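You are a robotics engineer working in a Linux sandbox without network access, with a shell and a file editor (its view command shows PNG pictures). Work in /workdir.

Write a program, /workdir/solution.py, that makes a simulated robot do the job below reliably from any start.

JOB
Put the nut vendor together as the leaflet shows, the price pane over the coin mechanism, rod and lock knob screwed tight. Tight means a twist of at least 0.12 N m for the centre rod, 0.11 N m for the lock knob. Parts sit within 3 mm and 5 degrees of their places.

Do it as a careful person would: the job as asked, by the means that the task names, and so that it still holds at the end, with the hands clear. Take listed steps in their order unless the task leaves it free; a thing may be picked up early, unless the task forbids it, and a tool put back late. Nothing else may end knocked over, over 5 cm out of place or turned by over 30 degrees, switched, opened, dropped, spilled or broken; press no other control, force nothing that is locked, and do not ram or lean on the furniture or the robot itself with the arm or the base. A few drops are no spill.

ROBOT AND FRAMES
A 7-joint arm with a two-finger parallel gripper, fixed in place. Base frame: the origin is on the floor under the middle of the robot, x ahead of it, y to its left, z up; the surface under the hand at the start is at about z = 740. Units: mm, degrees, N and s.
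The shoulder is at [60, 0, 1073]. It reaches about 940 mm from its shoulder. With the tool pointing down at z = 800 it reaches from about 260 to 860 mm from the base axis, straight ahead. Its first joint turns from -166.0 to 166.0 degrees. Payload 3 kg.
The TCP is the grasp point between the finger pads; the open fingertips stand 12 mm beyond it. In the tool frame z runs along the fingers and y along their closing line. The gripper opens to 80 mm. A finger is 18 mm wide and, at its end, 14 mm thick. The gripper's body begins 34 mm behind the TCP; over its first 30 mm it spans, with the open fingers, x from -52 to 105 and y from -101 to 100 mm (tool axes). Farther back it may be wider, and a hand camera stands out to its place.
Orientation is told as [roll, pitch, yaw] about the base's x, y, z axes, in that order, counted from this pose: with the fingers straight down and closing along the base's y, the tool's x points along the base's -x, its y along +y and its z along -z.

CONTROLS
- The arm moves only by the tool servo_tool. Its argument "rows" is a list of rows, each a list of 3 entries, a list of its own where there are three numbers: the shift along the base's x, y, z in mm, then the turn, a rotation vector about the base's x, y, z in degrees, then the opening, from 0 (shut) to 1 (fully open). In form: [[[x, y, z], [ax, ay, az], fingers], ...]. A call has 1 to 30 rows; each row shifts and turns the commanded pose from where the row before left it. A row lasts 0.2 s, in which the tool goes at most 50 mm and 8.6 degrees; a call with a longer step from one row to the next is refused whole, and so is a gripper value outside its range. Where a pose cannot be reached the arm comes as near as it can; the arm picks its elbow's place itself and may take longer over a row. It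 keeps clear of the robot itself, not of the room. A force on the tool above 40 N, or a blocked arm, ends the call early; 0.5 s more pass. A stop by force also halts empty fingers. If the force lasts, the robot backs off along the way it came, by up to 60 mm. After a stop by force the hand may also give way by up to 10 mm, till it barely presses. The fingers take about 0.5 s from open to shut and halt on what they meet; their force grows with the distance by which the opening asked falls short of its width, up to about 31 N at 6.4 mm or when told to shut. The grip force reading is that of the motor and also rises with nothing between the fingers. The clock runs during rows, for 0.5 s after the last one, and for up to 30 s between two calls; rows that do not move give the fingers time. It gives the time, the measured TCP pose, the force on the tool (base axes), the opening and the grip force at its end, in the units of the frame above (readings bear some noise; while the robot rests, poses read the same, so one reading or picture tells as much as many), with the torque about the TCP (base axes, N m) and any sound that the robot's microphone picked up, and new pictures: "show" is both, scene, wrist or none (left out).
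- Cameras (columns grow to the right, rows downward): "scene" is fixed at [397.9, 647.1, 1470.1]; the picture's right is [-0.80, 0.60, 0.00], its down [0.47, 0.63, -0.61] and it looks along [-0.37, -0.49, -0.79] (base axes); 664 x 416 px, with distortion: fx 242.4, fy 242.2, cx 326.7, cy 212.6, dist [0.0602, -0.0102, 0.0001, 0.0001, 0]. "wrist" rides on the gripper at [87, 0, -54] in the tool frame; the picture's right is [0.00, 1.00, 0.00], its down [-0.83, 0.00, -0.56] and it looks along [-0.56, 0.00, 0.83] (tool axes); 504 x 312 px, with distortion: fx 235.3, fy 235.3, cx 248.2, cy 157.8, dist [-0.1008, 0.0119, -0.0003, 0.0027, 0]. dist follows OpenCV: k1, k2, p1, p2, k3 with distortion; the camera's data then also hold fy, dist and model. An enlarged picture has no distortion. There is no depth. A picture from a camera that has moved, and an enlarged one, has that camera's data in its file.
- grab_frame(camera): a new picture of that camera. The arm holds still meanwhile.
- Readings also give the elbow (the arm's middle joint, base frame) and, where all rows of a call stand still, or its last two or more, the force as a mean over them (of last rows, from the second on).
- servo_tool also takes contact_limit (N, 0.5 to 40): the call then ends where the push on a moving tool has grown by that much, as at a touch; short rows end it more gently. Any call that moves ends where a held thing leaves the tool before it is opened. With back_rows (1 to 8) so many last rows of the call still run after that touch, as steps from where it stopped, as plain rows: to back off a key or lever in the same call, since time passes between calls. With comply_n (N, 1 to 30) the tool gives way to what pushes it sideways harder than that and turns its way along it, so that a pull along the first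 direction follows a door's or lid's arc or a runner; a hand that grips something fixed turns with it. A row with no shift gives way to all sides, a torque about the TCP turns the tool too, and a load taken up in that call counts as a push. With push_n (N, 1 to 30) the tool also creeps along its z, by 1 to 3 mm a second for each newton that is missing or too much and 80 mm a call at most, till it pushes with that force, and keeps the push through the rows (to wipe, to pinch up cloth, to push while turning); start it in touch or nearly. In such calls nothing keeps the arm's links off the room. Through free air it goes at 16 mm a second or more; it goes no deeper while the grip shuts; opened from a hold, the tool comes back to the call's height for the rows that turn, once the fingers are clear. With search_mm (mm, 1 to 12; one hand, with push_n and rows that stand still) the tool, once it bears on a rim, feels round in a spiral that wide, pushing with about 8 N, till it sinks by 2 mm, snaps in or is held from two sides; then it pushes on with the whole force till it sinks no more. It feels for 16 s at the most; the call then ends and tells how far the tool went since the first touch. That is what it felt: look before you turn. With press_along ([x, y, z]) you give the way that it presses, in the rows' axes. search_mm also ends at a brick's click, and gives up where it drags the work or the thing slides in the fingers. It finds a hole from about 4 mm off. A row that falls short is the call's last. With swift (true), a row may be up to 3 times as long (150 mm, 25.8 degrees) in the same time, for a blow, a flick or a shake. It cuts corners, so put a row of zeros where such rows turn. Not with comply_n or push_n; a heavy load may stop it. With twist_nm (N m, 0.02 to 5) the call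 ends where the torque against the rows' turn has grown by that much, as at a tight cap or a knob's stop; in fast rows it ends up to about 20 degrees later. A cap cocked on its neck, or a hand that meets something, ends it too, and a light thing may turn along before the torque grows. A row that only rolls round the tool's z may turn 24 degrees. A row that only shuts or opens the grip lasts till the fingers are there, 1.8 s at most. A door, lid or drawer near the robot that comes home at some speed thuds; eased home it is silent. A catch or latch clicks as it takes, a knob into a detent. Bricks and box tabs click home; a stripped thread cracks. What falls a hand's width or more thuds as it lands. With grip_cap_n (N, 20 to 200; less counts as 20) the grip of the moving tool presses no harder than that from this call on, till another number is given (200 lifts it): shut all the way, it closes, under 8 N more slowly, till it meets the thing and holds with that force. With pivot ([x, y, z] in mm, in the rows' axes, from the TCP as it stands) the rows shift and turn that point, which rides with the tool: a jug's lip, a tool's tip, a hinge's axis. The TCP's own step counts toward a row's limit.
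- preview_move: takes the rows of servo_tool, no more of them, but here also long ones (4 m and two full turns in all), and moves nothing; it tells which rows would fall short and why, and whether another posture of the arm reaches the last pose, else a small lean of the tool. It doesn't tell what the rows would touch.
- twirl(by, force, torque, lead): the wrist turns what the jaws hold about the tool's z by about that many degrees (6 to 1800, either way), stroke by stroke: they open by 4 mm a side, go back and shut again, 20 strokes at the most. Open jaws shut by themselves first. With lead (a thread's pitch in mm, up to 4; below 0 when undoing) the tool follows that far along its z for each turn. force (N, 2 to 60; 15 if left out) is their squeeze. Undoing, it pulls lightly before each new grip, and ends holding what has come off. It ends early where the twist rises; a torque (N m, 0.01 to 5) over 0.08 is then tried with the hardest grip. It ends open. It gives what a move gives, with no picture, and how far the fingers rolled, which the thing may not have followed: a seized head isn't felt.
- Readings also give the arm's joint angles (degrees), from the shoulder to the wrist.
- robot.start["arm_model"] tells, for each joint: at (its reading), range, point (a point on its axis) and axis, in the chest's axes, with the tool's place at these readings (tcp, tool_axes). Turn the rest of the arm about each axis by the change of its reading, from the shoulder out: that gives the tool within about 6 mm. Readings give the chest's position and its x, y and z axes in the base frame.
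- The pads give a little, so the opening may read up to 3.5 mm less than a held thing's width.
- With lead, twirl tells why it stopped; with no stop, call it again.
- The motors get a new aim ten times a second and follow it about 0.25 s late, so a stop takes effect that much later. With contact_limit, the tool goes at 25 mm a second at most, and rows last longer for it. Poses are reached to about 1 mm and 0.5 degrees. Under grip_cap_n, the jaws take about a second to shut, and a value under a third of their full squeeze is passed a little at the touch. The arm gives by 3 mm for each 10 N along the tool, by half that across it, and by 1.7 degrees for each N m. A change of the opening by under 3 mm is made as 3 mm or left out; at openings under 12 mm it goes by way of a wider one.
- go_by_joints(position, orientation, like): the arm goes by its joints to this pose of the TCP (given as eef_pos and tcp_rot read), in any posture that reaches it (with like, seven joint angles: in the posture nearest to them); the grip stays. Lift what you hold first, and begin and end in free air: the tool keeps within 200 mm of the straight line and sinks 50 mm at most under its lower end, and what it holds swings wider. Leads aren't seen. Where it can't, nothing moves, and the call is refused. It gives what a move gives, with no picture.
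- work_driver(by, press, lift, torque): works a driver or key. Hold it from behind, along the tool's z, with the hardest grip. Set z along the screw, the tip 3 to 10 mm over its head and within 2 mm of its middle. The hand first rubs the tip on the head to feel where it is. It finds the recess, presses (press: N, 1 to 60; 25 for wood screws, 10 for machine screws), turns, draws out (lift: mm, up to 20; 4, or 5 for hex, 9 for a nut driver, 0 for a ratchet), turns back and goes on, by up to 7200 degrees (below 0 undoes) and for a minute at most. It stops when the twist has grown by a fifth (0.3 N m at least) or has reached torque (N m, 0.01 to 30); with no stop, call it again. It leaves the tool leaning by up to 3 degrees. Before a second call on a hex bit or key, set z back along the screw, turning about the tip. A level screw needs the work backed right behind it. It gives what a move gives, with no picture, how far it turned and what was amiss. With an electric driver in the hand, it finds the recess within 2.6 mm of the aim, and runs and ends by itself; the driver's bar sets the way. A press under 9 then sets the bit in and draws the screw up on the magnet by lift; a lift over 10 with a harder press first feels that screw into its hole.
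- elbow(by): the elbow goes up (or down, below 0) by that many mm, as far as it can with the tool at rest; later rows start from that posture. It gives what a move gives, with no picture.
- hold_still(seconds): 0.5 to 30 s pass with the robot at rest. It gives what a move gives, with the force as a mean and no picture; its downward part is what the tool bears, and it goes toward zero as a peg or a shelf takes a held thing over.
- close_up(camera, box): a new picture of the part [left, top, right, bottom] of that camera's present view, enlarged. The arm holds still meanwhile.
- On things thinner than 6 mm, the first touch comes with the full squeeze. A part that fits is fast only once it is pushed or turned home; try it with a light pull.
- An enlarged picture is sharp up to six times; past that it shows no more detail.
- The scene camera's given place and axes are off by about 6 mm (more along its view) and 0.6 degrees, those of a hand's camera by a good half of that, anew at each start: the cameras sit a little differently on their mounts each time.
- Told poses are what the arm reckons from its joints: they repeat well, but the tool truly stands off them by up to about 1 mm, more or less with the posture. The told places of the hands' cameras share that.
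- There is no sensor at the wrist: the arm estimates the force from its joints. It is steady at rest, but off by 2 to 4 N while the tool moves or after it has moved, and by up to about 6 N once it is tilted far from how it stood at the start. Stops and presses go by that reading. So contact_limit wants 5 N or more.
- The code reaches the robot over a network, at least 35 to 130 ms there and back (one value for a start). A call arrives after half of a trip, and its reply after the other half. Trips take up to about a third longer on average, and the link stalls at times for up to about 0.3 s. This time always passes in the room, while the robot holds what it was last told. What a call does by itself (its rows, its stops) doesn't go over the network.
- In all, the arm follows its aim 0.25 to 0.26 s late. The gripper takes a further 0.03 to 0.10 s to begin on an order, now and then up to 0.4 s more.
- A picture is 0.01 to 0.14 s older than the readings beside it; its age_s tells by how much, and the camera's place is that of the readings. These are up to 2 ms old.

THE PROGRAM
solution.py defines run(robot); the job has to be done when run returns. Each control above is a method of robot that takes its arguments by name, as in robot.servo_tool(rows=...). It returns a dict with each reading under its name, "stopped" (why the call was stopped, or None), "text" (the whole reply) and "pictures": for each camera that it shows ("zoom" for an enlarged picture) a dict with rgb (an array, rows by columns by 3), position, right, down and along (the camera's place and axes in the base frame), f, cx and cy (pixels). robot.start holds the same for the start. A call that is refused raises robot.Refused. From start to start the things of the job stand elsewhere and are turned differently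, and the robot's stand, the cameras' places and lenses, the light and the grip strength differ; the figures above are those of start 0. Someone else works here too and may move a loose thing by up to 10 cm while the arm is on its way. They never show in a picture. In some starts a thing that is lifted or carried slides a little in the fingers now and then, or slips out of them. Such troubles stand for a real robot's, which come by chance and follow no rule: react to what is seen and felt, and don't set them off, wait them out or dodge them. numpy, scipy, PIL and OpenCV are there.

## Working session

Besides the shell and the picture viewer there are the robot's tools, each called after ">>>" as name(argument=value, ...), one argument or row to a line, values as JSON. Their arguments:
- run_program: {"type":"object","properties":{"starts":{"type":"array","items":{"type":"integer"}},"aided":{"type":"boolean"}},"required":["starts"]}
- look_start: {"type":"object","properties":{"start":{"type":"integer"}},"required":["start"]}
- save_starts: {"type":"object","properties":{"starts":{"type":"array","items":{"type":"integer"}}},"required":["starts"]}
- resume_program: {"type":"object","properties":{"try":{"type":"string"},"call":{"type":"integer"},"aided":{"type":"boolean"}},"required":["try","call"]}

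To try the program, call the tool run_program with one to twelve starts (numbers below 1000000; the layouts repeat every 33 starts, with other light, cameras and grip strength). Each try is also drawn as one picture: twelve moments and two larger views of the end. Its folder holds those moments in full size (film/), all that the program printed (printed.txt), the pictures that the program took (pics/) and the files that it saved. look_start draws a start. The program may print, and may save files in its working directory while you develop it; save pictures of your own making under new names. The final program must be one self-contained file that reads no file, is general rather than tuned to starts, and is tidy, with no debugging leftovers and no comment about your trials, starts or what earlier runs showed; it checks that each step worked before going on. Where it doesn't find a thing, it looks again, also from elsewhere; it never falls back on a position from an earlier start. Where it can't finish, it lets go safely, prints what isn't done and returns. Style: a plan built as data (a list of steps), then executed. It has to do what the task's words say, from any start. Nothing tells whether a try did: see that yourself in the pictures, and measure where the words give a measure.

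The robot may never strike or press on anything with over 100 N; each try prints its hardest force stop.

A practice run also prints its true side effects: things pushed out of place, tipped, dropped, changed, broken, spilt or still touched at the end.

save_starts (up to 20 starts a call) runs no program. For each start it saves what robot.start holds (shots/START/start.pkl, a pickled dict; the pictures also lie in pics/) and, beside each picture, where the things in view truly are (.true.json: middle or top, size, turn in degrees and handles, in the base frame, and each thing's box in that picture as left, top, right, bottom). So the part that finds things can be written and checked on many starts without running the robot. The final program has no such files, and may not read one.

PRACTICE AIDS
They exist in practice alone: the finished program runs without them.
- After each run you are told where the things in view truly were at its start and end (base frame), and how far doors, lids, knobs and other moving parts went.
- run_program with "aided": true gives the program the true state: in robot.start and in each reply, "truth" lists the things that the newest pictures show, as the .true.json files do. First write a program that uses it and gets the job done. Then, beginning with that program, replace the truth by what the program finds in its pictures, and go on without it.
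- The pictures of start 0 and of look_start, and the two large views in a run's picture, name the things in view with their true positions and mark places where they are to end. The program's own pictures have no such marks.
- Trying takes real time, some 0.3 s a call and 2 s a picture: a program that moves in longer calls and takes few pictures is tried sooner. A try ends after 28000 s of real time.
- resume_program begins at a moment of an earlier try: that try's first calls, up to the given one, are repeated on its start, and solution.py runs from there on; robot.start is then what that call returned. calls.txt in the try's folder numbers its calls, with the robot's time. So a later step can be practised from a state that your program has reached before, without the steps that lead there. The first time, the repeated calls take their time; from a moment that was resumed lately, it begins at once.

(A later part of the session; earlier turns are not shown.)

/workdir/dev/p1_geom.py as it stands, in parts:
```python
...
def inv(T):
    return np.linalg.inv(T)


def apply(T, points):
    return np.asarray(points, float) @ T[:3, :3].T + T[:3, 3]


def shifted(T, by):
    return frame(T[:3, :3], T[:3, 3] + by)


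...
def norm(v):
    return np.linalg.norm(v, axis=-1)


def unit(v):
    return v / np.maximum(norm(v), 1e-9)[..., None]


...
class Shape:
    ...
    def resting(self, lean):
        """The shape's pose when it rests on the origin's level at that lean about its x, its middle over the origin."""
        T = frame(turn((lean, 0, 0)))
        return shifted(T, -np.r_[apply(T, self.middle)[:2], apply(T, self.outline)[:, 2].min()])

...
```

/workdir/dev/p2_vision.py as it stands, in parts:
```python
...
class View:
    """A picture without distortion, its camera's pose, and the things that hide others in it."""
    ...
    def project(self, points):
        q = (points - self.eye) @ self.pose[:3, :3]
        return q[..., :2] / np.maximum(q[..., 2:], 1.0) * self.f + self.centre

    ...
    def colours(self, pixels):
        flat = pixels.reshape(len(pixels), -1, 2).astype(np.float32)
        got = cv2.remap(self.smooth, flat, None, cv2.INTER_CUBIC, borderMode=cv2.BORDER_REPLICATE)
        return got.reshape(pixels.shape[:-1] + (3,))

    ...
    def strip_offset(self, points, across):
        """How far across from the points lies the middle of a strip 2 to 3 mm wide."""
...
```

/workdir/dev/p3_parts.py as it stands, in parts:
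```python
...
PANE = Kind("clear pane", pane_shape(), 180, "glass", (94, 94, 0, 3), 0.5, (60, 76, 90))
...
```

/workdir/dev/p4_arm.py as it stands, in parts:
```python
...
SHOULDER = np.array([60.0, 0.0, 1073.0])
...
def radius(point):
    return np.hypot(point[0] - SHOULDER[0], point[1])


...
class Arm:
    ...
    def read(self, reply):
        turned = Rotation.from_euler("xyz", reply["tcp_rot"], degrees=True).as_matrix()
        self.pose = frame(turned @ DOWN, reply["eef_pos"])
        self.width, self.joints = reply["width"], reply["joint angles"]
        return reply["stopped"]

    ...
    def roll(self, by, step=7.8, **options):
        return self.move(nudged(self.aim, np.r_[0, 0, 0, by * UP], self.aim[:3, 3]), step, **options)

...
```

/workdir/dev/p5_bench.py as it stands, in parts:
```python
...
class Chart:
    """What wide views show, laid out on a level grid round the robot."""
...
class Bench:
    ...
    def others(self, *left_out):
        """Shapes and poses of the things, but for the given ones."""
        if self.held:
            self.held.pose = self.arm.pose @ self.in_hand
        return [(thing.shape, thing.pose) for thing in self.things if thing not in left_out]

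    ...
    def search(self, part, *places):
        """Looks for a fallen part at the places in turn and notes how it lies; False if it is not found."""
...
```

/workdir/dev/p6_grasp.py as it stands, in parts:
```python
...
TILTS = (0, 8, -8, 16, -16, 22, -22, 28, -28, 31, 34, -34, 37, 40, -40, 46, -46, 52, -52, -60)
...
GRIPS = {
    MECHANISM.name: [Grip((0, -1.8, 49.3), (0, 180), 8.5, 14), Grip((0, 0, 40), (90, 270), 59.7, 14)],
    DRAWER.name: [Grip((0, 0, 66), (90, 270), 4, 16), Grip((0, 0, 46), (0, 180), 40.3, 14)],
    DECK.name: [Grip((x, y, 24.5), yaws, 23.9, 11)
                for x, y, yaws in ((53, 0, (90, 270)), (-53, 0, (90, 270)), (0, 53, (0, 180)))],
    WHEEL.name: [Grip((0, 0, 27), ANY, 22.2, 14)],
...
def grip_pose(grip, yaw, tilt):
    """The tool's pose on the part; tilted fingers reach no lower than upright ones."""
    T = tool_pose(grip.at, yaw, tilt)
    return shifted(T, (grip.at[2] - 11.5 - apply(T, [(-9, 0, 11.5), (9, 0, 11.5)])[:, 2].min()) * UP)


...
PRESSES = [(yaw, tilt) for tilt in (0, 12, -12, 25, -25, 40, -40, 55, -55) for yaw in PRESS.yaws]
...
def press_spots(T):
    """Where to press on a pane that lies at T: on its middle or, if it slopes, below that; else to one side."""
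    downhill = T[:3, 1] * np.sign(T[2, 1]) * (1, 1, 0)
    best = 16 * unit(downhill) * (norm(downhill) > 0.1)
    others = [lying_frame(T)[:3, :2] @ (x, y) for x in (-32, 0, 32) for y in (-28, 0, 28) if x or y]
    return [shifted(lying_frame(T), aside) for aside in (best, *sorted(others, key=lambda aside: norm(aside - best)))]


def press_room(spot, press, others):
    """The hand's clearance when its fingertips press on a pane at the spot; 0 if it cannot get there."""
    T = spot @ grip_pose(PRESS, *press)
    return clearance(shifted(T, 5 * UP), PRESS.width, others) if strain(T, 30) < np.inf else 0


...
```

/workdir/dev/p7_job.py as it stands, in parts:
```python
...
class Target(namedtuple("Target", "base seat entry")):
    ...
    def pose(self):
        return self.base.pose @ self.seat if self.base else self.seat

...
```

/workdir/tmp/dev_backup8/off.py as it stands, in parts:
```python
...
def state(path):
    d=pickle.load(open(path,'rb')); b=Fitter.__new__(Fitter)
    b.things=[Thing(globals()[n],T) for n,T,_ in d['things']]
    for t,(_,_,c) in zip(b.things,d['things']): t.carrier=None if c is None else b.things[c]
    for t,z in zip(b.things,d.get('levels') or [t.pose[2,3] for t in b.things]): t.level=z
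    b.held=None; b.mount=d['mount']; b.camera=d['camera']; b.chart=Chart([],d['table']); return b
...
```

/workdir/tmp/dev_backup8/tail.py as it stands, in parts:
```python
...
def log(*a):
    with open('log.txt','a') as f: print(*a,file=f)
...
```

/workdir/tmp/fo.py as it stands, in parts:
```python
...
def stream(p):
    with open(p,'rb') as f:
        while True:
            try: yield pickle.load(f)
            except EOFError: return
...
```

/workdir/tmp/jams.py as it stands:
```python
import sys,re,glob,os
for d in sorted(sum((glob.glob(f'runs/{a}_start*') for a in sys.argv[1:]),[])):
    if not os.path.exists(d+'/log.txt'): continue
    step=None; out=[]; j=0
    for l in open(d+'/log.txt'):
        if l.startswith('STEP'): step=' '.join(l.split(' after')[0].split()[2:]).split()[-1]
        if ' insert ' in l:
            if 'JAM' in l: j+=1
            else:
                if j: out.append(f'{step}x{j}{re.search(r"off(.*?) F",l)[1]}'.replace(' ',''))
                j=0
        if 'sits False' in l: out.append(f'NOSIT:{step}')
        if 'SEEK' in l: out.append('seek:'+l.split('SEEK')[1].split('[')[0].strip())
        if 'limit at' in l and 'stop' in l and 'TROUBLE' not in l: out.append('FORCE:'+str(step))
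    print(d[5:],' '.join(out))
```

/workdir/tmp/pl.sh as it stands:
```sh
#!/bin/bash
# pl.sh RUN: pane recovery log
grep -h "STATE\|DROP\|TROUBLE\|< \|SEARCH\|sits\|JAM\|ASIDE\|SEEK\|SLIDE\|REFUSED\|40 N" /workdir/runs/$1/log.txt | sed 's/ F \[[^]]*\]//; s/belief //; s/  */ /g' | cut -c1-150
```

```bash
cd /workdir && for s in 45 50 51; do echo "== $s"; tmp/pl.sh 049_start$s | sed -n '/STATE 41/,$p' | grep -v "^ *[0-9]* sits\|sits True\|injected\|SEARCH\|< take_f\|< reach\|< tip" | sed "s/'clear pane', //; s/'price pane', /P /; s/\.0//g" | head -42; done; cat dev/off.py | head -40
```

```text
== 45
STATE 41 after call 407 astray 11 truth (P [116, -490, 791], -129, 5)
 #422 < find_pane [ 119.6 -490.5 791.7] -135.7 truth (P [116, -490, 791], -129, 5)
STATE DONE 0 449
STATE DONE 1 476
DROP clear pane after 152 of 291 moved [ -0. -0. 176.] call 485
STATE 42 after call 487 astray 13 truth ([173, -540, 799], -129, 10)
 #500 < find_pane [ 175.4 -536.1 791.5] -122.9 truth ([173, -540, 799], -129, 10)
 #527 insert JAM left 74.6 off(0, 0) F[3.2 0.6 1.5]
 #545 insert JAM left 72.8 off(0, 0) F[ 2.7 0.7 -0.3]
 #565 insert JAM left 71.6 off(0.8, 0) F[3.3 0.9 1.1]
 #587 insert JAM left 76.6 off(-0.8, 0) F[ 3.2 1.2 -0.9]
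 #610 insert JAM left 78.2 off(0, 0.7) F[2.1 0.2 0.3]
 #631 insert JAM left 77.6 off(0, -0.7) F[2.5 0.4 0.2]
 #649 insert JAM left 75.1 off(1.6, 0) F[ 3.4 0.4 -0.8]
 #671 insert JAM left 72.6 off(-1.6, 0) F[ 3.5 0.7 -0.9]
TROUBLE the clear pane does not go in
 #694 insert JAM left 3.8 off(0, 0) F[ 1.2 -1. 0.6]
 #707 insert JAM left 3 off(0, 0) F[ 3.3 -1.2 1.3]
 #727 insert JAM left 9.5 off(0.8, 0) F[ 2.4 -0.7 2. ]
 #747 insert JAM left 2.7 off(-0.8, 0) F[ 3.4 -0.3 1.1]
 #775 insert JAM left 6 off(0, 0.7) F[ 1.6 -1. 1. ]
 #793 insert JAM left 4.3 off(0, -0.7) F[ 2.6 -1.1 2.6]
 #815 insert JAM left 4.3 off(1.6, 0) F[ 2.4 -1.7 3. ]
 #831 insert JAM left 3.4 off(-1.6, 0) F[ 3. -0.9 1.1]
TROUBLE the clear pane does not go in
 #859 insert JAM left 6.6 off(0, 0) F[ 1.1 -0.7 2.1]
 #878 insert JAM left 4.3 off(0, 0) F[ 2.8 -1.2 0.6]
 #900 insert JAM left 6.1 off(0.8, 0) F[ 3.1 -0.4 2.5]
 #915 insert JAM left 3.3 off(-0.8, 0) F[ 2.2 -0.5 1.1]
 #972 insert JAM left 79 off(0, 0) F[ 0.4 -2.9 4.9]
 #987 insert JAM left 79.4 off(0, 0) F[ 1.2 -3.7 2.7]
 #1014 insert JAM left 80.3 off(0.8, 0) F[-0.3 -1.9 3.2]
 #1040 insert JAM left 97.5 off(-0.8, 0) F[-0.4 -4. 4.7]
 #1067 insert JAM left 97.5 off(0, 0.7) F[-0.9 -3. 2.2]
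 #1091 insert JAM left 94 off(0, -0.7) F[ 1.2 -1.9 3.6]
 #1116 insert JAM left 82.2 off(1.6, 0) F[ 1.6 -2.4 3.9]
 #1140 insert JAM left 97.5 off(-1.6, 0) F[ 0. -3.6 2.8]
TROUBLE the clear pane does not go in
 #1162 insert JAM left 8.7 off(0, 0) F[ 3.8 -0.8 1.8]
 #1186 insert JAM left 3.8 off(0, 0) F[ 2.7 -0.6 1.9]
TROUBLE the arm was stopped on its way (stopped in row 3: the held thing left the tool; the commanded pose is now the measured one)
 #1205 < find_pane [ 218.4 -708.5 741.8] 48 truth ([219, -708, 741], -132, 90)
== 50
STATE 41 after call 376 astray 11 truth (P [550, 90, 791], -46, 0)
 #389 < find_pane [550.5 90.2 791.3] 155.9 truth (P [550, 90, 791], -46, 0)
 #422 insert JAM left 91.1 off(0, 0) F[1.1 0.2 0.6]
 #442 insert JAM left 91.3 off(0, 0) F[ 0.1 0.6 -0.2]
 #467 insert JAM left 90.4 off(0.8, 0) F[ 0.5 -0.2 1. ]
 #490 insert JAM left 90.2 off(-0.8, 0) F[0.3 0.5 0.7]
 #512 insert JAM left 91 off(0, 0.7) F[0.6 0.7 1.2]
 #530 insert JAM left 90 off(0, -0.7) F[-1.1 1.3 1.6]
 #546 insert JAM left 88.8 off(1.6, 0) F[1.6 0.2 1.7]
STATE DONE 0 574
TROUBLE the arm was stopped on its way (stopped in row 28: the held thing left the tool; the commanded pose is now the measured one)
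TROUBLE the clear pane cannot be found
 #689 < find_pane [560.8 241.6 786.5] 180 truth ([537, 222, 784], 45, 21)
 #782 < find_pane [600.8 153.7 760.3] -45.9 truth ([604, 141, 791], -46, 2)
TROUBLE the clear pane does not get to the table's edge
 #824 < find_pane [600.9 153.7 760. ] 134.2 truth ([604, 141, 791], -46, 2)
TROUBLE the clear pane does not get to the table's edge
 #858 < find_pane [603.6 156.5 757.8] -46 truth ([604, 141, 791], -46, 2)
TROUBLE the clear pane does not get to the table's edge
 #906 < find_pane [603.4 156.6 752.4] 134.3 truth ([604, 141, 791], -46, 2)
TROUBLE the clear pane does not get to the table's edge
== 51
STATE 41 after call 364 astray 11 truth (P [641, 185, 791], -42, 0)
 #377 < find_pane [640.9 185.4 791.7] -85.9 truth (P [641, 185, 791], -42, 0)
STATE DONE 0 410
STATE DONE 1 436
DROP clear pane after 152 of 305 moved [ 0. 0. 176.] call 446
STATE 42 after call 448 astray 13 truth ([715, 267, 791], -42, 2)
 #461 < find_pane [726. 57.4 755.4] -145.3 truth ([726, 56, 755], 34, 91)
 #469 < slide [693.7 24.9 741.5] -145.2 truth ([702, 33, 741], 37, 90)
 #481 < slide [686.5 17.1 741.5] 37.3 truth ([687, 16, 741], 37, 90)
 #493 < slide [670.9 -0. 741.5] -36.8 truth ([672, -2, 741], -31, 90)
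 #507 < slide [671.8 -0.6 741.5] 134.6 truth ([670, 0, 741], -38, 90)
TROUBLE the clear pane does not get to the table's edge
 #527 < find_pane [670. 1. 742.6] 141.5 truth ([670, 0, 741], -38, 90)
 #537 < slide [620.1 -49.8 741.5] -44.6 truth ([621, -50, 741], -44, 90)
 #564 insert JAM left 9.6 off(0, 0) F[-1.1 -1. 3.2]
STATE DONE 2 568
DROP clear pane after 283 of 567 moved [-42. 35. 246.] call 576
STATE 43 after call 578 astray 14 truth ([580, 405, 787], -135, 90)
 #632 < find_pane [664.9 235.9 760.9] -131.9 truth ([570, 294, 891], 45, 0)
 #652 set_aside ASIDE lock knob True [658. -52. 750.]
TROUBLE the clear pane does not get to the table's edge
 #704 < find_pane [650.1 212.6 760.2] 138.1 truth ([570, 294, 891], 45, 0)
TROUBLE the clear pane does not get to the table's edge
 #753 < find_pane [650.1 211.7 758.1] 137.8 truth ([570, 294, 891], 45, 0)
TROUBLE the clear pane does not get to the table's edge
 #808 < find_pane [649.4 212.1 758.7] 138.3 truth ([570, 294, 891], 45, 0)
TROUBLE the clear pane does not get to the table's edge
 #869 < find_pane [665.1 236.1 760.3] -131.9 truth ([570, 294, 891], 45, 0)
TROUBLE the clear pane does not get to the table's edge
exec(open('/workdir/dev/core.py').read())
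for _f in ('p6_grasp','p7_job'): exec(open(f'/workdir/dev/{_f}.py').read())
import time
def state(path):
    d=pickle.load(open(path,'rb')); b=Fitter.__new__(Fitter)
    b.things=[Thing(globals()[n],T) for n,T,_ in d['things']]
    for t,(_,_,c) in zip(b.things,d['things']): t.carrier=None if c is None else b.things[c]
    for t,z in zip(b.things,d.get('levels') or [t.pose[2,3] for t in b.things]): t.level=z
    b.held=None; b.mount=d['mount']; b.camera=d['camera']; b.chart=Chart([],d['table']); return b
def tilt_of(g): return round(np.degrees(np.arcsin(g.tool[2,0])))
```

```bash
cd /workdir && awk '/STATE 42/{f=1} f' runs/049_start45/log.txt | grep -v "match_fallen\|fallen \|unwind\|recheck\|land\|stop:" | sed -n 1,44p | cut -c1-150; python3 tmp/jams.py 043 2>&1 | tail -14 | cut -c1-200; grep -n "def strip_end" -A32 dev/p2_vision.py
```

```text
STATE 42 after call 487 astray 13 truth ('clear pane', [173.0, -540.0, 799.0], -129.0, 10)
  #488 > find_pane
  #492 search SEARCH clear pane False lean -0 [ 176. -536.   51.] carrier pane rack
    496 search_rack =PANE_SIDES 0.18/284 at [ 175.8 -535.4  745. ] 50.2 d [ 0.4   0.65 -0.01] [-0.4 -0.3 -0.9]
    496 search_rack =PANE_SIDES 0.26/299 at [ 173.5 -537.2  745.1] 50.7 d [-1.96 -1.09  0.04] [-0.2  1.2 -0.3]
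    496 search_rack =PANE_SIDES 0.17/360 at [ 173.6 -537.2  745.1] 52.7 d [-1.8  -1.14  0.11] [-1.1  0.8  1.8]
    496 search_rack =PANE_SIDES 0.14/444 at [ 169.9 -531.4  758.8] 49.7 d [-0.88  0.88  0.8 ] [ 1.2  2.3 -1.2]
    496 search_rack =PANE_SIDES 0.14/444 at [ 173.3 -535.7  759.2] 50.3 d [-2.18  0.38  1.12] [ 1.2  2.8 -0.5]
    496 search_rack =PANE_SIDES 0.11/434 at [ 178.7 -539.5  758.6] 51.1 d [-1.37  0.32  0.61] [0.9 1.4 0.1]
    496 search_rack =PANE_SIDES 0.12/429 at [ 183.6 -546.2  757.9] 50.1 d [-1.22 -2.58 -0.17] [-1.4  1.6 -0.6]
    496 search_rack =PANE_SIDES 0.19/418 at [ 193.1 -551.3  756.9] 50.3 d [ 3.62 -3.88 -1.13] [-3.1 -3.3 -0.7]
    496 search_rack =PANE_SIDES 0.45/415 at [ 201.4 -555.8  757.4] 50.8 d [ 7.29 -4.67 -0.68] [-4.7 -7.9 -0.4]
    496 search_rack =PANE_SIDES 0.20/413 at [ 179.7 -538.1  757.3] 50.5 d [-0.4   1.7  -0.74] [ 1.2  2.5 -0.7]
    496 search_rack =PANE_SIDES 0.13/398 at [ 174.1 -534.7  757.1] 51.4 d [-1.38  1.37 -0.9 ] [-0.   2.8 -0.1]
    496 search_rack =PANE_SIDES 0.13/396 at [ 172.2 -535.3  759.5] 51.2 d [ 1.4  -3.01  1.45] [-2.5  0.7 -0.3]
    496 search_rack =PANE_SIDES 0.06/392 at [ 166.2 -527.3  757.8] 49.8 d [ 0.06  1.21 -0.26] [ 1.2  1.4 -1.2]
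    496 search_rack =PANE_SIDES 0.07/388 at [ 158.3 -527.9  758.2] 50.4 d [-3.13 -3.13  0.2 ] [-1.5  2.3 -1. ]
    496 search_rack =PANE_SIDES 0.06/457 at [ 154.2 -521.9  757.8] 50.0 d [-2.57 -0.95 -0.21] [-1.3  2.  -1.3]
  #500 < find_pane belief [ 175.4 -536.1  791.5] -122.9 F [1.4 0.9 1.5] truth ('clear pane', [173.0, -540.0, 799.0], -129.0, 10)
  #505 approach cost 13.3 at(0, 0, 89) tilt -28 skew 0 tw 129>24 st 532 early 0
  #508 take width 3.0 F[ 1.6 -0.6 -1. ]
    end 510 -2.2
    end 511 -3.9
    511 inhand PANE 0.36/55 at [ 189.7 -460.7  955.8] -44.8 d [ 0.24  0.53 -4.44] [ 0.1  0.1 -0. ]
    end 513 -2.1
    end 514 -3.9
    514 inhand PANE 0.35/55 at [ 179.9 -471.3  955.1] -44.6 d [-0.06 -0.22  0.04] [-0. -0.  0.]
    518 mouth POST 0.00/0 at [ 184.5 -389.5  828.6] -45.0 d [0. 0. 0.] [0. 0. 0.]
    519 mouth POST 0.89/190 at [ 261.7 -467.   828.9] -45.0 d [-0.06 -0.22  0.29] [-0.1 -0.  -0. ]
  #519 mouth [-0.04 -0.01] -0.01
  #527 insert JAM left 74.6 off(0, 0) F[3.2 0.6 1.5]
    end 530 -2.8
    end 531 -4.4
    531 inhand PANE 0.32/53 at [ 191.3 -459.   957.7] -45.2 d [-0.39  0.4  -0.7 ] [0.2 0.2 0. ]
    end 533 -2.6
    end 534 -4.4
    534 inhand PANE 0.40/53 at [ 181.2 -469.2  958.1] -45.2 d [ 0.09 -0.24  0.08] [-0.1 -0.1 -0. ]
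    538 mouth POST 0.00/0 at [ 184.4 -389.6  828.7] -45.0 d [0. 0. 0.] [0. 0. 0.]
    539 mouth POST 0.85/201 at [ 261.7 -466.8  828.9] -44.9 d [ 0.07 -0.04  0.19] [-0.1 -0.   0.1]
  #539 mouth [0.   0.05] 0.05
  #545 insert JAM left 72.8 off(0, 0) F[ 2.7  0.7 -0.3]
    end 548 17.2
    end 549 -6.6
    549 inhand PANE 0.31/72 at [ 210.7 -479.4  968.9] -45.1 d [ 20.28 -20.45  10.22] [-9.7 -9.7  0.1]
043_start72 
043_start75 seek:sleeve
043_start76 seek:coin drawer
043_start77 seek:sleeve
043_start78 seek:coin drawer coverx2(0.8,0)
043_start79 
043_start80 mechanismx3(-0.8,0)
043_start81 
043_start82 coverx2(0.8,0)
043_start83 seek:lid
043_start84 
043_start85 coverx1(0,0) panex1(0,0) lidx1(0,0) knobx1(0,0)
73:    def strip_end(self, point, across, reach, second):
74-        """The end of a strip 3 mm wide, within reach of the point.
75-
76-        There the strip changes its look, and again `second` mm on, while the ground beside it does not.
77-        """
78-        middles = point + np.arange(-reach, reach, 0.1)[:, None] * unit(np.cross(point - self.eye, across))
79-        lanes = np.array([-0.75, -0.25, 0.25, 0.75]) + np.array([[0], [-3.4], [3.4]])
80-        pixels = self.project(middles[:, None, None] + lanes[..., None] * across)
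81-        profile = cv2.blur(self.colours(pixels).mean(2), (1, 5))
82-        slope, middles = norm(profile[4:] - profile[:-4]), middles[2:-2]
83-        clarity = slope[:, 0] / (slope[:, 0] + 1.5 * slope[:, 1:].sum(1) + 30)
84-        clarity += 0.8 * np.roll(clarity, -round(10 * second))
85-        return middles[np.argmax(clarity * (1.5 + np.exp(-(norm(middles - point) / 2) ** 2)))]
86-
87-    def strip_offset(self, points, across):
88-        """How far across from the points lies the middle of a strip 2 to 3 mm wide."""
89-        steps = np.arange(-34, 35) * 0.1
90-        profile = self.colours(self.project(points[:, None] + steps[:, None] * across)).mean(0)
91-        slope = np.convolve(norm(profile[2:] - profile[:-2]), [1, 2, 1], "same")
92-        middles = np.arange(17, len(slope) - 17)
93-        mirrored = sum(np.minimum(slope[middles - half], slope[middles + half]) for half in range(8, 18))
94-        return steps[1 + middles[np.argmax(mirrored)]]
95-
96-    def responses(self, spread):
97-        """For eight edge directions, how clearly such an edge runs within `spread` pixels."""
98-        gx, gy = (cv2.Sobel(self.smooth, -1, *d, ksize=3) / 8 for d in ((1, 0), (0, 1)))
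99-        slopes = [norm(gx * np.cos(a) + gy * np.sin(a)) for a in np.arange(8) * np.pi / 8]
100-        size = 2 * int(spread) + 1
101-        kernel = cv2.getStructuringElement(cv2.MORPH_ELLIPSE, (size, size))
102-        out = []
103-        for k, slope in enumerate(slopes):
104-            clean = np.maximum(slope - 1.5 * slopes[k - 4] - 1.5, 0).astype(np.float32)
105-            out.append(cv2.GaussianBlur(cv2.dilate(clean / (clean + 5), kernel), (0, 0), 0.5 + 0.5 * spread))
```

```bash
cd /workdir && f(){ awk "/$2/{f=1} f" runs/049_start$1/log.txt | grep "approach\|inhand\|mouth\|JAM\|insert\|take w\|  end" | sed -n 1,$3p | cut -c1-120 | sed 's/  */ /g' | awk '/ end /{printf "%s ", $3; next} {print}'; }; f 50 "STATE 41" 52; echo; f 42 "STATE DONE 0" 48
```

```text
 #395 approach cost 11.0 at(0, 0, 89) tilt 28 skew 0 tw 124>103 st 372 early 0
 #398 take width 2.5 F[ 0.7 -0.1 0. ]
8.0 0.5  401 inhand PANE 0.46/26 at [384.7 199. 960.7] 135.2 d [-4.7 6.79 1.86] [ 3.4 3.4 -0. ]
8.2 0.6  404 inhand PANE 0.31/26 at [373. 187.5 960.5] 135.2 d [-1.41 -1.13 0.1 ] [0. 0. 0.]
8.1 0.4  407 inhand PANE 0.04/26 at [362.7 176.4 960.9] 135.2 d [-0.14 -0.28 0.03] [0. 0. 0.]
 411 mouth POST 0.52/48 at [383.1 262.4 829. ] -44.8 d [ 0.14 0.14 -0. ] [-0. 0.1 -0. ]
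 412 mouth POST 0.74/152 at [460.4 185.3 828.9] -44.8 d [-0.01 0.02 -0.11] [-0. -0. 0.1]
 #412 mouth [-0.02 0.18] -0.18
 #422 insert JAM left 91.1 off(0, 0) F[1.1 0.2 0.6]
3.4 1.0  426 inhand PANE 0.60/30 at [394.1 189.3 957.8] 135.2 d [ 4.95 -2.11 -1.39] [-2.4 -2.4 0. ]
8.0 1.3  429 inhand PANE 0.58/24 at [380.2 182.1 958.6] 135.1 d [-3.28 3.56 1.04] [ 1.9 2. -0. ]
3.8 0.6  432 inhand PANE 0.56/32 at [372.9 167.9 957.3] 135.1 d [ 3.13 -3.13 -1.13] [-1.6 -1.6 0. ]
 436 mouth POST 0.60/45 at [382.8 262.5 828.8] -44.7 d [ 0.13 0.07 -0.04] [0.3 0.1 0.2]
 437 mouth POST 0.77/152 at [460.1 185.3 828.9] -44.8 d [ 0.02 -0. 0.02] [0. 0. 0.1]
 #437 mouth [ 0.33 -0.05] 0.04
 #442 insert JAM left 91.3 off(0, 0) F[ 0.1 0.6 -0.2]
8.4 1.3  446 inhand PANE 0.50/24 at [375.5 184.9 960.4] 135.1 d [-3.45 3.3 1.57] [ 1.8 1.8 -0. ]
4.3 1.2  449 inhand PANE 0.67/30 at [367.6 170.9 959. ] 135.2 d [ 3.1 -2.95 -1.38] [-1.8 -1.8 0. ]
8.2 0.6  452 inhand PANE 0.00/24 at [348.7 158.8 960.2] 135.2 d [-4.66 1.11 1.47] [ 2. 2. -0.]
3.9 0.8  455 inhand PANE 0.53/30 at [335.9 139.5 959.1] 135.2 d [ 4.94 -1.39 -1.59] [-2. -2. 0.]
 459 mouth POST 0.78/55 at [383.3 262.4 828.8] -42.0 d [ 0.31 0.27 -0.05] [0.1 0. 2.9]
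 460 mouth POST 0.81/152 at [460.4 185.2 829. ] -44.9 d [0. 0.03 0.11] [-0.1 0.1 -0.1]
 #460 mouth [0.08 0.28] 0.01
 #467 insert JAM left 90.4 off(0.8, 0) F[ 0.5 -0.2 1. ]
8.7 1.1  471 inhand PANE 0.12/24 at [373.9 183.3 960. ] 135.0 d [-5.09 1.98 1.62] [2. 2. 0.]
8.8 0.8  474 inhand PANE 0.46/26 at [365. 174.3 960.8] 134.9 d [1.48 1.63 0.26] [ 0.2 0.2 -0. ]
8.8 1.2 
 #388 approach cost 12.4 at(0, 0, 89) tilt 28 skew 0 tw -87>75 st 514 early 0
 #391 take width 2.4 F[-0.5 -1.3 -2.9]
4.6 1.2  395 inhand PANE 0.27/30 at [385.4 549.1 991.8] -45.4 d [-2.62 4.08 0.69] [1.5 1.5 0. ]
4.8 1.3  398 inhand PANE 0.47/30 at [395.3 559. 991.3] -45.0 d [-0.64 -0.35 0.08] [0. 0. 0.]
 402 mouth POST 0.84/176 at [394.8 475.2 829.8] -45.2 d [0.26 0.17 0.49] [ 0.1 -0.1 -0.1]
 403 mouth POST 0.91/46 at [317.8 552.4 829.1] -43.1 d [ 0.18 -0.05 -0.26] [-0.1 -0.1 2. ]
 #403 mouth [-0.02 -0.01] -0.08
 #410 insert JAM left 88.5 off(0, 0) F[ 0.3 -2.5 -0.6]
-5.9 2.2  414 inhand PANE 0.15/40 at [394.8 539. 995. ] -45.2 d [ 8.15 -6.79 4.27] [-4.9 -4.9 -0. ]
-5.7 2.2  417 inhand PANE 0.28/40 at [404.1 548.5 994.1] -45.1 d [-1.41 -1.13 -0.14] [0.1 0.1 0. ]
6.7 -0.4  420 inhand PANE 0.63/30 at [406.7 568.2 990.2] -45.1 d [-8.33 9.21 -3.44] [6.5 6.5 0. ]
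6.5 2.2  423 inhand PANE 0.71/28 at [421.4 581.5 991.8] -45.1 d [ 0.15 -0.3 0.08] [-1.3 -1.3 -0. ]
 427 mouth POST 0.83/176 at [394.2 474.6 829.5] -45.2 d [-0.13 -0.22 0.37] [-0.1 0.1 -0. ]
 428 mouth POST 0.76/54 at [317.7 552.4 829.1] -45.2 d [ 0.35 0.23 -0.12] [ 0.1 -0.2 -0.1]
 #428 mouth [-0.07 -0.04] 0.04
 #436 insert JAM left 87.8 off(0, 0) F[ 0. -1. -0.7]
-9.1 -0.2  440 inhand PANE 0.46/46 at [398.7 533.1 992.9] -45.2 d [ 10.41 -11.32 2.55] [-5.7 -5.7 -0. ]
7.6 0.0  443 inhand PANE 0.17/30 at [397.2 555.7 991.1] -45.1 d [-11.57 11.92 -2.43] [7.2 7.2 0. ]
-9.2 -0.2  446 inhand PANE 0.15/46 at [420.5 555.3 992.9] -45.2 d [ 12.69 -10.93 2.55] [-7.3 -7.2 -0. ]
7.2 2.3  449 inhand PANE 0.71/28 at [423. 580.6 991.4] -45.1 d [-12.19 10.7 -2.38] [6. 6. 0.]
 453 mouth POST 0.82/152 at [394.6 474.6 829.4] -45.1 d [-0. -0. 0.19] [ 0. -0.1 0. ]
 454 mouth POST 0.78/55 at [317.8 552.2 829.1] -45.2 d [ 0.27 0.17 -0.12] [ 0. -0.2 -0. ]
 #454 mouth [0.14 0.07] -0.08
 #463 insert JAM left 85.4 off(0.8, 0) F[-0.5 -1. -0.9]
-13.9 0.9  467 inhand PANE 0.15/46 at [402.8 531.3 999. ] -45.2 d [ 14.83 -13.26 8.29] [-8.1 -8.1 -0. ]
-14.5 
```

```bash
cd /workdir && python3 - <<'EOF'
import cv2,numpy as np,glob
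def row(run,ns):
    out=[]
    for n in ns:
        f=glob.glob(f'runs/{run}/dbg/{n:04d}_end.jpg'); im=cv2.imread(f[0]) if f else np.zeros((313,504,3),np.uint8)
        out.append(cv2.resize(im,(378,235),interpolation=cv2.INTER_AREA))
    return np.hstack(out)
cv2.imwrite('tmp/m.png',np.vstack([row('049_start50',(400,403,406,425)),row('049_start42',(394,397,413,419))]))
EOF
sed -n '/^39[5-9] /p;/^402 /p' runs/049_start50/arm.txt | cut -c1-210
```

```text
396 659.9 take/close_on servo_tool 9 at[550.9, 90.0, 836.7] rot[-0.1, 28.2, 134.2] q[10, 16, 1, 139, -71, 25, -58] F[1.0, -1.0, 1.1] M[-0.05, 0.09, 0.12] w18.0 joints allow a turn about the tool's z of: [180.0,
397 660.8 close_on/fingers servo_tool 1 at[550.6, 89.7, 836.2] rot[0.1, 28.1, 134.2] q[10, 16, 1, 139, -70, 25, -58] F[0.2, -1.0, 1.4] M[-0.12, 0.08, 0.06] w2.5 joints allow a turn about the tool's z of: [180.0
398 662.8 shift/move servo_tool 7 at[551.1, 89.3, 862.0] rot[0.0, 28.1, 134.2] q[9, 12, 2, 140, -66, 26, -63] F[0.7, -0.1, 0.0] M[-0.08, 0.1, -0.21] w2.5 joints allow a turn about the tool's z of: [180.0, -140.
399 667.0 insert/travel servo_tool 17 at[389.5, 192.1, 1050.5] rot[0.0, 28.0, 135.2] q[24, -30, 16, 154, -24, 55, -83] F[1.2, 0.6, 0.7] M[-0.11, 0.13, -0.11] w2.5 joints allow a turn about the tool's z of: [130
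402 668.3 insert/travel servo_tool 3 at[379.1, 181.9, 1050.2] rot[0.0, 28.1, 135.2] q[25, -33, 16, 156, -24, 55, -84] F[1.2, 1.0, -0.7] M[-0.28, 0.07, -0.05] w2.5 joints allow a turn about the tool's z of: [120
```

View /workdir/tmp/m.png

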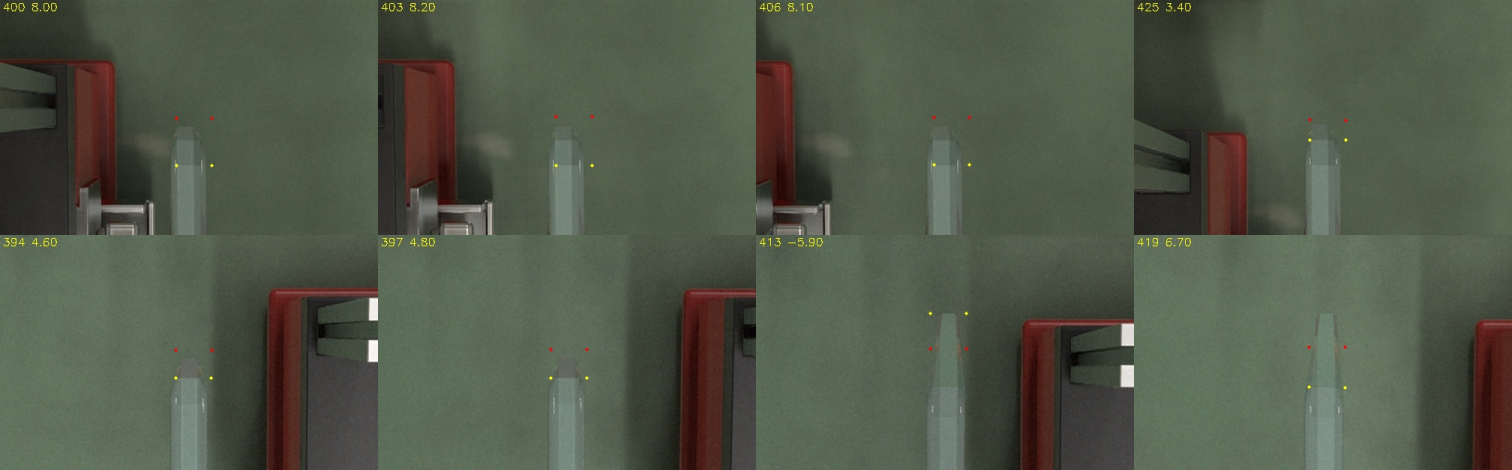

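```bash
cd /workdir && cat > tmp/pt.py <<'EOF'
import re,glob,sys,collections
S=collections.defaultdict(list)
for d in sorted(sum((glob.glob(f'runs/{a}_start*') for a in sys.argv[1:]),[])):
    try: L=open(d+'/log.txt').read().split('\n')
    except: continue
    cur=None
    for l in L:
        m=re.search(r'approach cost \S+ at\((.*?)\) tilt (\S+)',l)
        if m:
            cur=[0,d[5:]] if m[1]=='0, 0, 89' else None
            if cur: S[int(m[2])].append(cur)
        elif 'DROP' in l or 'TROUBLE' in l: cur=None
        elif cur and 'JAM' in l: cur[0]+=1
for t in sorted(S): print(t,len(S[t]),[(n,d) for n,d in S[t] if n])
EOF
python3 tmp/pt.py 036 037 039 043 049
```

```text
-34 2 []
-28 1 [(8, '049_start45')]
-16 11 []
-8 2 []
0 150 [(1, '036_start3'), (1, '036_start6'), (1, '036_start6'), (1, '036_start8'), (1, '036_start8'), (1, '037_start19'), (4, '039_start10'), (1, '039_start37'), (1, '039_start43'), (1, '043_start85'), (1, '043_start85')]
8 18 [(1, '049_start35'), (1, '049_start38')]
16 3 [(2, '049_start42')]
22 1 []
28 33 [(1, '049_start39'), (4, '049_start42'), (8, '049_start45'), (7, '049_start50')]
```

```bash
cd /workdir && cat dev/core.py | head -50; cat tmp/pv.py | head -30; grep -n "CHAMFER =" dev/*.py; sed -n 1,72p dev/p2_vision.py
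```

```text
import pickle,sys,os
for _f in ('p1_geom','p2_vision','p3_parts','p4_arm','p5_bench'): exec(open(f'/workdir/dev/{_f}.py').read())
sys.path.insert(0,'/workdir')
from tools_mont import mont
def tukey(error, width): return np.clip(1 - (error / width) ** 2, 0, 1) ** 2
def load(run): return pickle.load(open(f'/workdir/runs/{run}/log.pkl','rb'))
def draw(view,items,scale=2,others=(),crop=None,text=None):
    im=cv2.resize(np.ascontiguousarray(view.rgb[:,:,::-1]),None,fx=scale,fy=scale,interpolation=cv2.INTER_CUBIC)
    allp=[]
    for shape,T in items:
        p,t=view.visible(shape,T,others)
        if not len(p): continue
        at,n=view.lines(T,p,t); off,st=view.edges_near(at,n,1.5); allp.append(at)
        for a,o,s in zip(at,off,st):
            c=(0,255,0) if abs(o)<0.9 and s>0.2 else (255,0,255)
            q=((a+0.5)*scale-0.5)*16
            cv2.circle(im,(int(q[0]),int(q[1])),12,c,-1,cv2.LINE_AA,4)
    if crop is not None and allp:
        a=np.vstack(allp)*scale; lo=np.maximum(a.min(0)-crop,0).astype(int); hi=(a.max(0)+crop).astype(int); im=np.ascontiguousarray(im[lo[1]:hi[1],lo[0]:hi[0]])
    if text: cv2.putText(im,text,(3,14),0,0.5,(0,255,255),1)
    return im
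def ortho(view,T,xr,yr,ppm=6,grid=10):
    "picture on the plane z=0 of frame T"
    xs=np.arange(xr[0],xr[1],1/ppm); ys=np.arange(yr[1],yr[0],-1/ppm)
    X,Y=np.meshgrid(xs,ys); P=apply(T,np.stack([X,Y,0*X],-1)); uv=view.project(P).astype(np.float32)
    im=cv2.remap(np.ascontiguousarray(view.rgb[:,:,::-1]),uv,None,cv2.INTER_CUBIC); ov=im.copy()
    for x in np.arange(np.ceil(xr[0]/grid)*grid,xr[1],grid):
        u=int(round((x-xr[0])*ppm)); cv2.line(ov,(u,0),(u,im.shape[0]),(0,255,255),1); cv2.putText(im,'%g'%x,(u+2,10),0,0.35,(0,255,255),1);cv2.putText(ov,'%g'%x,(u+2,10),0,0.35,(0,255,255),1)
    for y in np.arange(np.ceil(yr[0]/grid)*grid,yr[1],grid):
        v=int(round((yr[1]-y)*ppm)); cv2.line(ov,(0,v),(im.shape[1],v),(0,255,255),1); cv2.putText(im,'%g'%y,(0,v-2),0,0.35,(0,255,255),1);cv2.putText(ov,'%g'%y,(0,v-2),0,0.35,(0,255,255),1)
    return cv2.addWeighted(im,0.7,ov,0.3,0)
XZ=frame(np.array([[1,0,0],[0,0,-1],[0,1,0.]]))  # plane x,z
YZ=frame(np.array([[0,0,1],[1,0,0],[0,1,0.]]))  # plane y,z
def bundle(objs,mount=np.eye(4),free_mount=True,view_sigma=(0.35,0.03),reaches=(8,6,4,3,2,1.5,1.5,1.5),verbose=True):
    """objs: list of dict(make,dims,free,T,views,slack)."""
    allv=[]
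    for o in objs:
        for v in o['views']:
            if not any(v is a for a in allv): allv.append(v)
    for v in allv: v.corr=getattr(v,'corr',np.zeros(6))
    def setp(v,m,c): v.pose=nudged(v.told@m,c,v.told[:3,3])
    idx={}; n=6
    for i,v in enumerate(allv): idx[id(v)]=n; n+=6
    for o in objs: o['i']=n; n+=6+len(o['free']); o.setdefault('T0',o['T'].copy()); o.setdefault('d0',dict(o['dims']))
    for reach in reaches:
        Js=[];E=[];W=[]
        for o in objs:
            sh=o['make'](**o['dims']); alts=[]
            for k in o['free']:
                alts.append(o['make'](**{**o['dims'],k:o['dims'][k]+1e-3}))
exec(open('/workdir/tmp/fo.py').read().split("def surveys")[0])
def drops(run):
    L={r['n']:r for r in stream(f'/workdir/runs/{run}/log.pkl')}
    for d in stream(f'/workdir/runs/{run}/drops.pkl'):
        d['V']=[View(L[n]['pic'],L[n]['mount'],[(finger_shape(round(L[n]['w'])),L[n]['T'])]) for n in d['views']]; d['run']=run
        d['O']=[(shp(n),T) for n,T in d['others']]; yield d
def all_drops(): return [d for s in (0,1,2,9,12,13,17,18) for d in drops(f'044_start{s}')]
if __name__=='__main__' and len(sys.argv)==1:
    D=[d for d in all_drops() if d['new']['tilt']>20]; print([(d['run'][9:],d['j'],d['new']['tilt']) for d in D])
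    cv2.imwrite('/workdir/tmp/m.png',np.vstack([np.hstack([cv2.resize(v.rgb[:,:,::-1],None,fx=.62,fy=.62,interpolation=cv2.INTER_AREA) for v in (d['V'][0],*d['V'][2:])]) for d in [D[k] for k in (1,2,4,5,9)]]))
dev/p3_parts.py:94:CHAMFER = 2.0


# ---------------------------------------------------------------- pictures and fitting

class View:
    """A picture without distortion, its camera's pose, and the things that hide others in it."""

    def __init__(self, picture, mount=np.eye(4), screens=()):
        self.rgb, self.f = picture["rgb"], picture["f"]
        self.centre = np.array([picture["cx"], picture["cy"]]) - 0.5
        axes = np.array([picture["right"], picture["down"], picture["along"]]).T
        self.told = frame(Rotation.from_matrix(axes).as_matrix(), picture["position"])
        self.pose = self.told @ mount
        self.size = np.array(self.rgb.shape[1::-1])
        self.screens = list(screens)
        self.smooth = cv2.GaussianBlur(self.rgb.astype(np.float32), (0, 0), 0.7)

    @property
    def eye(self):
        return self.pose[:3, 3]

    def project(self, points):
        q = (points - self.eye) @ self.pose[:3, :3]
        return q[..., :2] / np.maximum(q[..., 2:], 1.0) * self.f + self.centre

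    def within(self, pixels, margin=3):
        return ((pixels > margin) & (pixels < self.size - 1 - margin)).all(-1)

    def scale(self, point):
        """Pixels to a millimetre at that point."""
        return self.f / max((point - self.eye) @ self.pose[:3, 2], 1.0)

    def colours(self, pixels):
        flat = pixels.reshape(len(pixels), -1, 2).astype(np.float32)
        got = cv2.remap(self.smooth, flat, None, cv2.INTER_CUBIC, borderMode=cv2.BORDER_REPLICATE)
        return got.reshape(pixels.shape[:-1] + (3,))

    def hidden(self, points, others=()):
        out = np.zeros(len(points), bool)
        for shape, T in [*others, *self.screens]:
            out |= shape.hides(apply(inv(T), points), apply(inv(T), self.eye))
        return out

    def visible(self, shape, T, others=(), most=1500):
        """The shape's edge points and directions (own axes) that this view shows."""
        p, t, outward = (a[::1 + len(a) // most] for a in shape.edges_from(apply(inv(T), self.eye)))
        keep = self.within(self.project(apply(T, p)))
        keep &= norm(np.cross(unit(apply(inv(T), self.eye) - p), t)) > 0.2
        keep[keep] = ~self.hidden(apply(T, p[keep] + 0.15 * outward[keep]), [(shape, T), *others])
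        return p[keep], t[keep]

    def lines(self, T, p, t):
        """Pixels of edge points and the unit normals of their edges in the picture."""
        at = self.project(apply(T, p))
        along = unit(self.project(apply(T, p + 0.1 * t)) - at)
        return at, np.c_[-along[:, 1], along[:, 0]]

    def edges_near(self, at, normal, reach):
        """For each point, the offset to the likeliest edge along its normal, and that edge's strength."""
        steps = np.arange(-reach - 1.5, reach + 1.6, 0.5)
        along = np.c_[normal[:, 1], -normal[:, 0]]
        grid = at[:, None] + steps[:, None] * normal[:, None]
        strip = np.mean([self.colours(grid + k * along[:, None]) for k in (-1.5, 0, 1.5)], 0)
        slope = norm(strip[:, 2:] - strip[:, :-2])
        steps = steps[2:-2]
        left, mid, right = slope[:, :-2], slope[:, 1:-1], slope[:, 2:]
        strength = np.clip((mid - 1.5) / (mid + 5.0), 0, 1) * ((mid >= left) & (mid > right))
        best = np.argmax(strength * np.exp(-0.5 * (steps / (0.8 * reach)) ** 2), 1)
        pick = np.arange(len(at)), best
        bend = np.minimum(left[pick] - 2 * mid[pick] + right[pick], -1e-6)
        return steps[best] + np.clip(0.25 * (left[pick] - right[pick]) / bend, -0.5, 0.5), strength[pick]
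```

```bash
cd /workdir && cat > tmp/pe.py <<'EOF'
exec(open('/workdir/tmp/fo.py').read().split("def surveys")[0])
import glob
def prof(v,point,across,lo,hi,second):
    steps=np.arange(lo,hi,0.1); middles = point + steps[:, None] * unit(np.cross(point - v.eye, across))
    lanes = np.array([-0.75, -0.25, 0.25, 0.75]) + np.array([[0], [-3.4], [3.4]])
    pixels = v.project(middles[:, None, None] + lanes[..., None] * across)
    profile = cv2.blur(v.colours(pixels).mean(2), (1, 5))
    slope, middles, steps = norm(profile[4:] - profile[:-4]), middles[2:-2], steps[2:-2]
    c = slope[:, 0] / (slope[:, 0] + 1.5 * slope[:, 1:].sum(1) + 30)
    k=np.argmax((c+0.8*np.roll(c,-round(10*second))) * (1.5 + np.exp(-(steps / 2) ** 2)))
    return middles[k],steps[k],c[k]
for d in sorted(sum((glob.glob(f'/workdir/runs/{a}_start*') for a in sys.argv[1:]),[])):
    F=[f for f in stream(d+'/fits.pkl') if f['tag']=='inhand' and f['name']=='PANE']
    need={n for f in F for n in (f['n'][0],f['n'][0]-1)}
    L={r['n']:r for r in stream(d+'/log.pkl') if r['n'] in need}; out=[]; leans=[]; last=-99
    for f in F:
        n=f['n'][0]; tool=f['tool']; tilt=min(TILTS,key=lambda t:abs(t-np.degrees(np.arcsin(tool[2,0]))))
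        T=tool@inv(grip_pose(GRIPS[PANE.name][0],0,tilt)); across=tool[:3,1]; side=np.sign(T[:3,0]@tool[:3,0])*51
        top,foot=apply(T,[(side,0,91),(side,0,2)]); vb,vt=(View(L[k]['pic'],L[k]['mount']) for k in (n-1,n))
        e,st,_=prof(vt,top,across,-10,10,2.8); inward=unit(np.cross(foot-vb.eye,across))
        free=(vb.eye+unit(e-vb.eye)*norm(foot-vb.eye)-foot)@inward
        eo,so,_=prof(vb,foot,across,-18,18,0); en,sn,c=prof(vb,foot,across,-18,min(18,free-1),0)
        lean=vb.strip_offset(eo+np.arange(2,12,.5)[:,None]*T[:3,2],across)
        if tilt>=20: out.append(f'{n}:t{st:.1f} f{free:.1f} o{so:.1f} n{sn:.1f} c{c:.2f} l{lean:.1f}') if n-last>6 or abs(so-sn)>.3 else 0
        elif n-last>6: leans.append(f'{lean:.1f}')
        last=n
    print(d[14:],'leans',' '.join(leans[:5]),'|',' | '.join(out[:6]),flush=True)
EOF
python3 tmp/pe.py 043 049 2>&1 | cut -c1-330
```

```text
043_start72 leans -0.1 -0.5 -0.4 -0.2 | 
043_start75 leans 0.5 0.4 -0.3 -0.5 | 
043_start76 leans  | 
043_start77 leans 0.6 -0.2 | 
043_start78 leans -0.6 -0.5 -0.3 -0.1 | 
043_start79 leans -0.4 -0.2 0.0 -0.3 | 
043_start80 leans 0.5 0.3 -0.6 -0.4 | 
043_start81 leans -0.5 -0.7 0.0 -0.1 | 
043_start82 leans -0.1 -0.2 -0.5 -0.1 | 
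043_start83 leans -0.1 0.3 0.9 0.6 | 
043_start84 leans 0.9 1.1 1.2 1.1 | 
043_start85 leans -0.2 0.0 -0.4 -0.3 | 
049_start33 leans 0.4 0.4 0.1 | 
049_start35 leans -0.9 -0.7 | 378:t-0.3 f-0.9 o-0.3 n-2.9 c0.06 l0.4 | 381:t-0.5 f-1.2 o-0.4 n-10.8 c0.06 l1.6 | 408:t-0.2 f-1.1 o1.9 n-6.2 c0.06 l0.3 | 411:t-0.3 f-1.2 o-0.4 n-7.2 c0.06 l1.2 | 414:t-0.4 f-1.4 o1.8 n-15.0 c0.06 l-0.1
049_start38 leans -0.1 -0.3 | 562:t-0.8 f-1.0 o-0.7 n-8.3 c0.06 l1.4 | 565:t-0.4 f-0.4 o-0.6 n-11.7 c0.06 l-0.6 | 568:t-0.5 f-0.5 o-0.7 n-14.1 c0.08 l-0.6
049_start39 leans -0.4 | 436:t-0.4 f0.9 o1.1 n-0.7 c0.08 l-1.1 | 439:t-0.9 f0.1 o5.1 n-7.1 c0.08 l-1.3 | 442:t-0.4 f1.5 o5.0 n-0.3 c0.11 l-1.1 | 460:t-2.3 f-7.4 o-7.5 n-14.4 c0.06 l1.3 | 463:t-0.6 f-3.6 o0.4 n-6.0 c0.16 l-1.2 | 466:t-0.4 f-3.3 o0.5 n-5.8 c0.17 l-0.9
049_start42 leans 0.4 0.6 1.3 | 395:t1.2 f4.7 o4.6 n1.3 c0.20 l-1.0 | 398:t1.3 f4.8 o4.8 n1.4 c0.13 l-0.3 | 414:t2.2 f1.7 o-10.7 n-10.7 c0.47 l-1.1 | 420:t-0.4 f-3.4 o2.0 n-10.5 c0.36 l-0.1 | 423:t2.3 f1.8 o1.8 n-10.6 c0.24 l0.1 | 440:t2.6 f2.5 o-14.0 n-14.0 c0.40 l0.4
Traceback (most recent call last):
  File "/workdir/tmp/pe.py", line 22, in <module>
    eo,so,_=prof(vb,foot,across,-18,18,0); en,sn,c=prof(vb,foot,across,-18,min(18,free-1),0)
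                                                   ~~~~^^^^^^^^^^^^^^^^^^^^^^^^^^^^^^^^^^^^^
  File "/workdir/tmp/pe.py", line 7, in prof
    profile = cv2.blur(v.colours(pixels).mean(2), (1, 5))
                       ~~~~~~~~~^^^^^^^^
  File "<string>", line 34, in colours
ValueError: cannot reshape array of size 0 into shape (0,newaxis,2)
```

```bash
cd /workdir && for r in 036 037 039 043 049; do echo -n "$r: "; python3 tmp/pt.py $r | awk '{printf "%s:%s ",$1,$2}'; echo; done
```

```text
036: 0:29 
037: 0:39 
039: -16:6 -8:1 0:37 16:1 
043: -16:5 0:44 
049: -34:2 -28:1 -8:1 0:1 8:18 16:2 22:1 28:33 
```

```bash
cd /workdir && cat > tmp/l8.py <<'EOF'
exec(open('/workdir/dev/off.py').read())
CASES={'33':('049_start33',43,14,(702,397,741),12),'35':('049_start35',43,14,(776,284,741),-54),'57':('049_start57',43,12,(789,405,741),-44),'46':('049_start46',43,13,(682,169,760),-49),'38':('049_start38',42,13,(538,-66,761),-96)}
def case(k):
    run,st,i,c,yaw=CASES[k]; b=state(f'/workdir/runs/{run}/state{st}.pkl'); pane=b.things[i]
    pane.pose=pose(c[0],c[1],c[2]-1.5,yaw)@PANE.shape.resting(90); pane.carrier=None
    pane.pose=shifted(pane.pose,np.array(c)-pane.middle)
    return b,pane
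def plot(b,pane,legs=(),s=None):
    im=np.dstack([b.chart.table*60,b.chart.table*110,b.chart.table*60]).astype(np.uint8); im=cv2.resize(im,None,fx=2,fy=2,interpolation=0)
    def poly(p,c): cv2.polylines(im,[cv2.convexHull(((p[:,:2]-Chart.ORIGIN)/2).astype(np.int32))],True,c,1)
    for t in b.things: poly(t.corners,(255,255,255) if t is not pane else (0,0,255))
    for k,leg in enumerate(legs):
        for T in leg[1:]: poly(apply(T@s.lying,s.footprint),[(0,255,255),(255,200,0),(255,0,255)][k%3])
    cv2.circle(im,tuple(((SHOULDER[:2]-Chart.ORIGIN)/2).astype(int).tolist()),4,(0,0,255),-1)
    return im[400:950,250:800]
if __name__=='__main__':
  I=[]
  for k in sys.argv[1:]:
    b,pane=case(k); O=b.others(pane); I.append(plot(b,pane))
    for j,spot in enumerate(press_spots(pane.pose)):
        R=[(round(press_room(spot,p,O),1),p) for p in PRESSES]
        print(k,j,round(radius(spot[:3,3])),'reach',sum(r[0]!=0 for r in R),'ok',sum(r[0]>1 for r in R),max(R)) if j in(0,1,2,3,4) else 0
  cv2.imwrite('/workdir/tmp/m.png',cv2.resize(np.hstack(I),None,fx=.65,fy=.65,interpolation=cv2.INTER_AREA))
EOF
python3 tmp/l8.py 33 35 57 46 38
```

```text
33 0 755 reach 120 ok 0 (np.float64(1.0), (300, 25))
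33 1 746 reach 133 ok 5 (np.float64(7.7), (315, 25))
33 2 765 reach 114 ok 0 (0, (345, 55))
33 3 725 reach 139 ok 0 (np.float64(0.2), (300, 40))
33 4 785 reach 98 ok 3 (np.float64(4.5), (105, -12))
35 0 770 reach 115 ok 6 (np.float64(8.8), (345, 40))
35 1 743 reach 136 ok 4 (np.float64(6.8), (180, -25))
35 2 797 reach 76 ok 3 (np.float64(8.8), (330, 40))
35 3 763 reach 122 ok 3 (np.float64(8.7), (345, 40))
35 4 779 reach 109 ok 8 (np.float64(8.8), (345, 25))
57 0 834 reach 41 ok 0 (0, (345, 55))
57 1 807 reach 66 ok 0 (0, (345, 55))
57 2 861 reach 23 ok 0 (0, (345, 55))
57 3 825 reach 51 ok 0 (0, (345, 55))
57 4 844 reach 34 ok 0 (0, (345, 55))
46 0 645 reach 162 ok 0 (0, (315, 55))
46 1 619 reach 167 ok 0 (0, (315, 55))
46 2 670 reach 158 ok 1 (np.float64(1.4), (345, 25))
46 3 631 reach 165 ok 0 (0, (315, 55))
46 4 659 reach 170 ok 0 (0, (300, 55))
38 0 483 reach 176 ok 0 (0, (330, 55))
38 1 455 reach 172 ok 0 (0, (330, 55))
38 2 511 reach 180 ok 0 (0, (330, 55))
38 3 483 reach 175 ok 0 (0, (330, 55))
38 4 485 reach 166 ok 0 (0, (330, 55))
```

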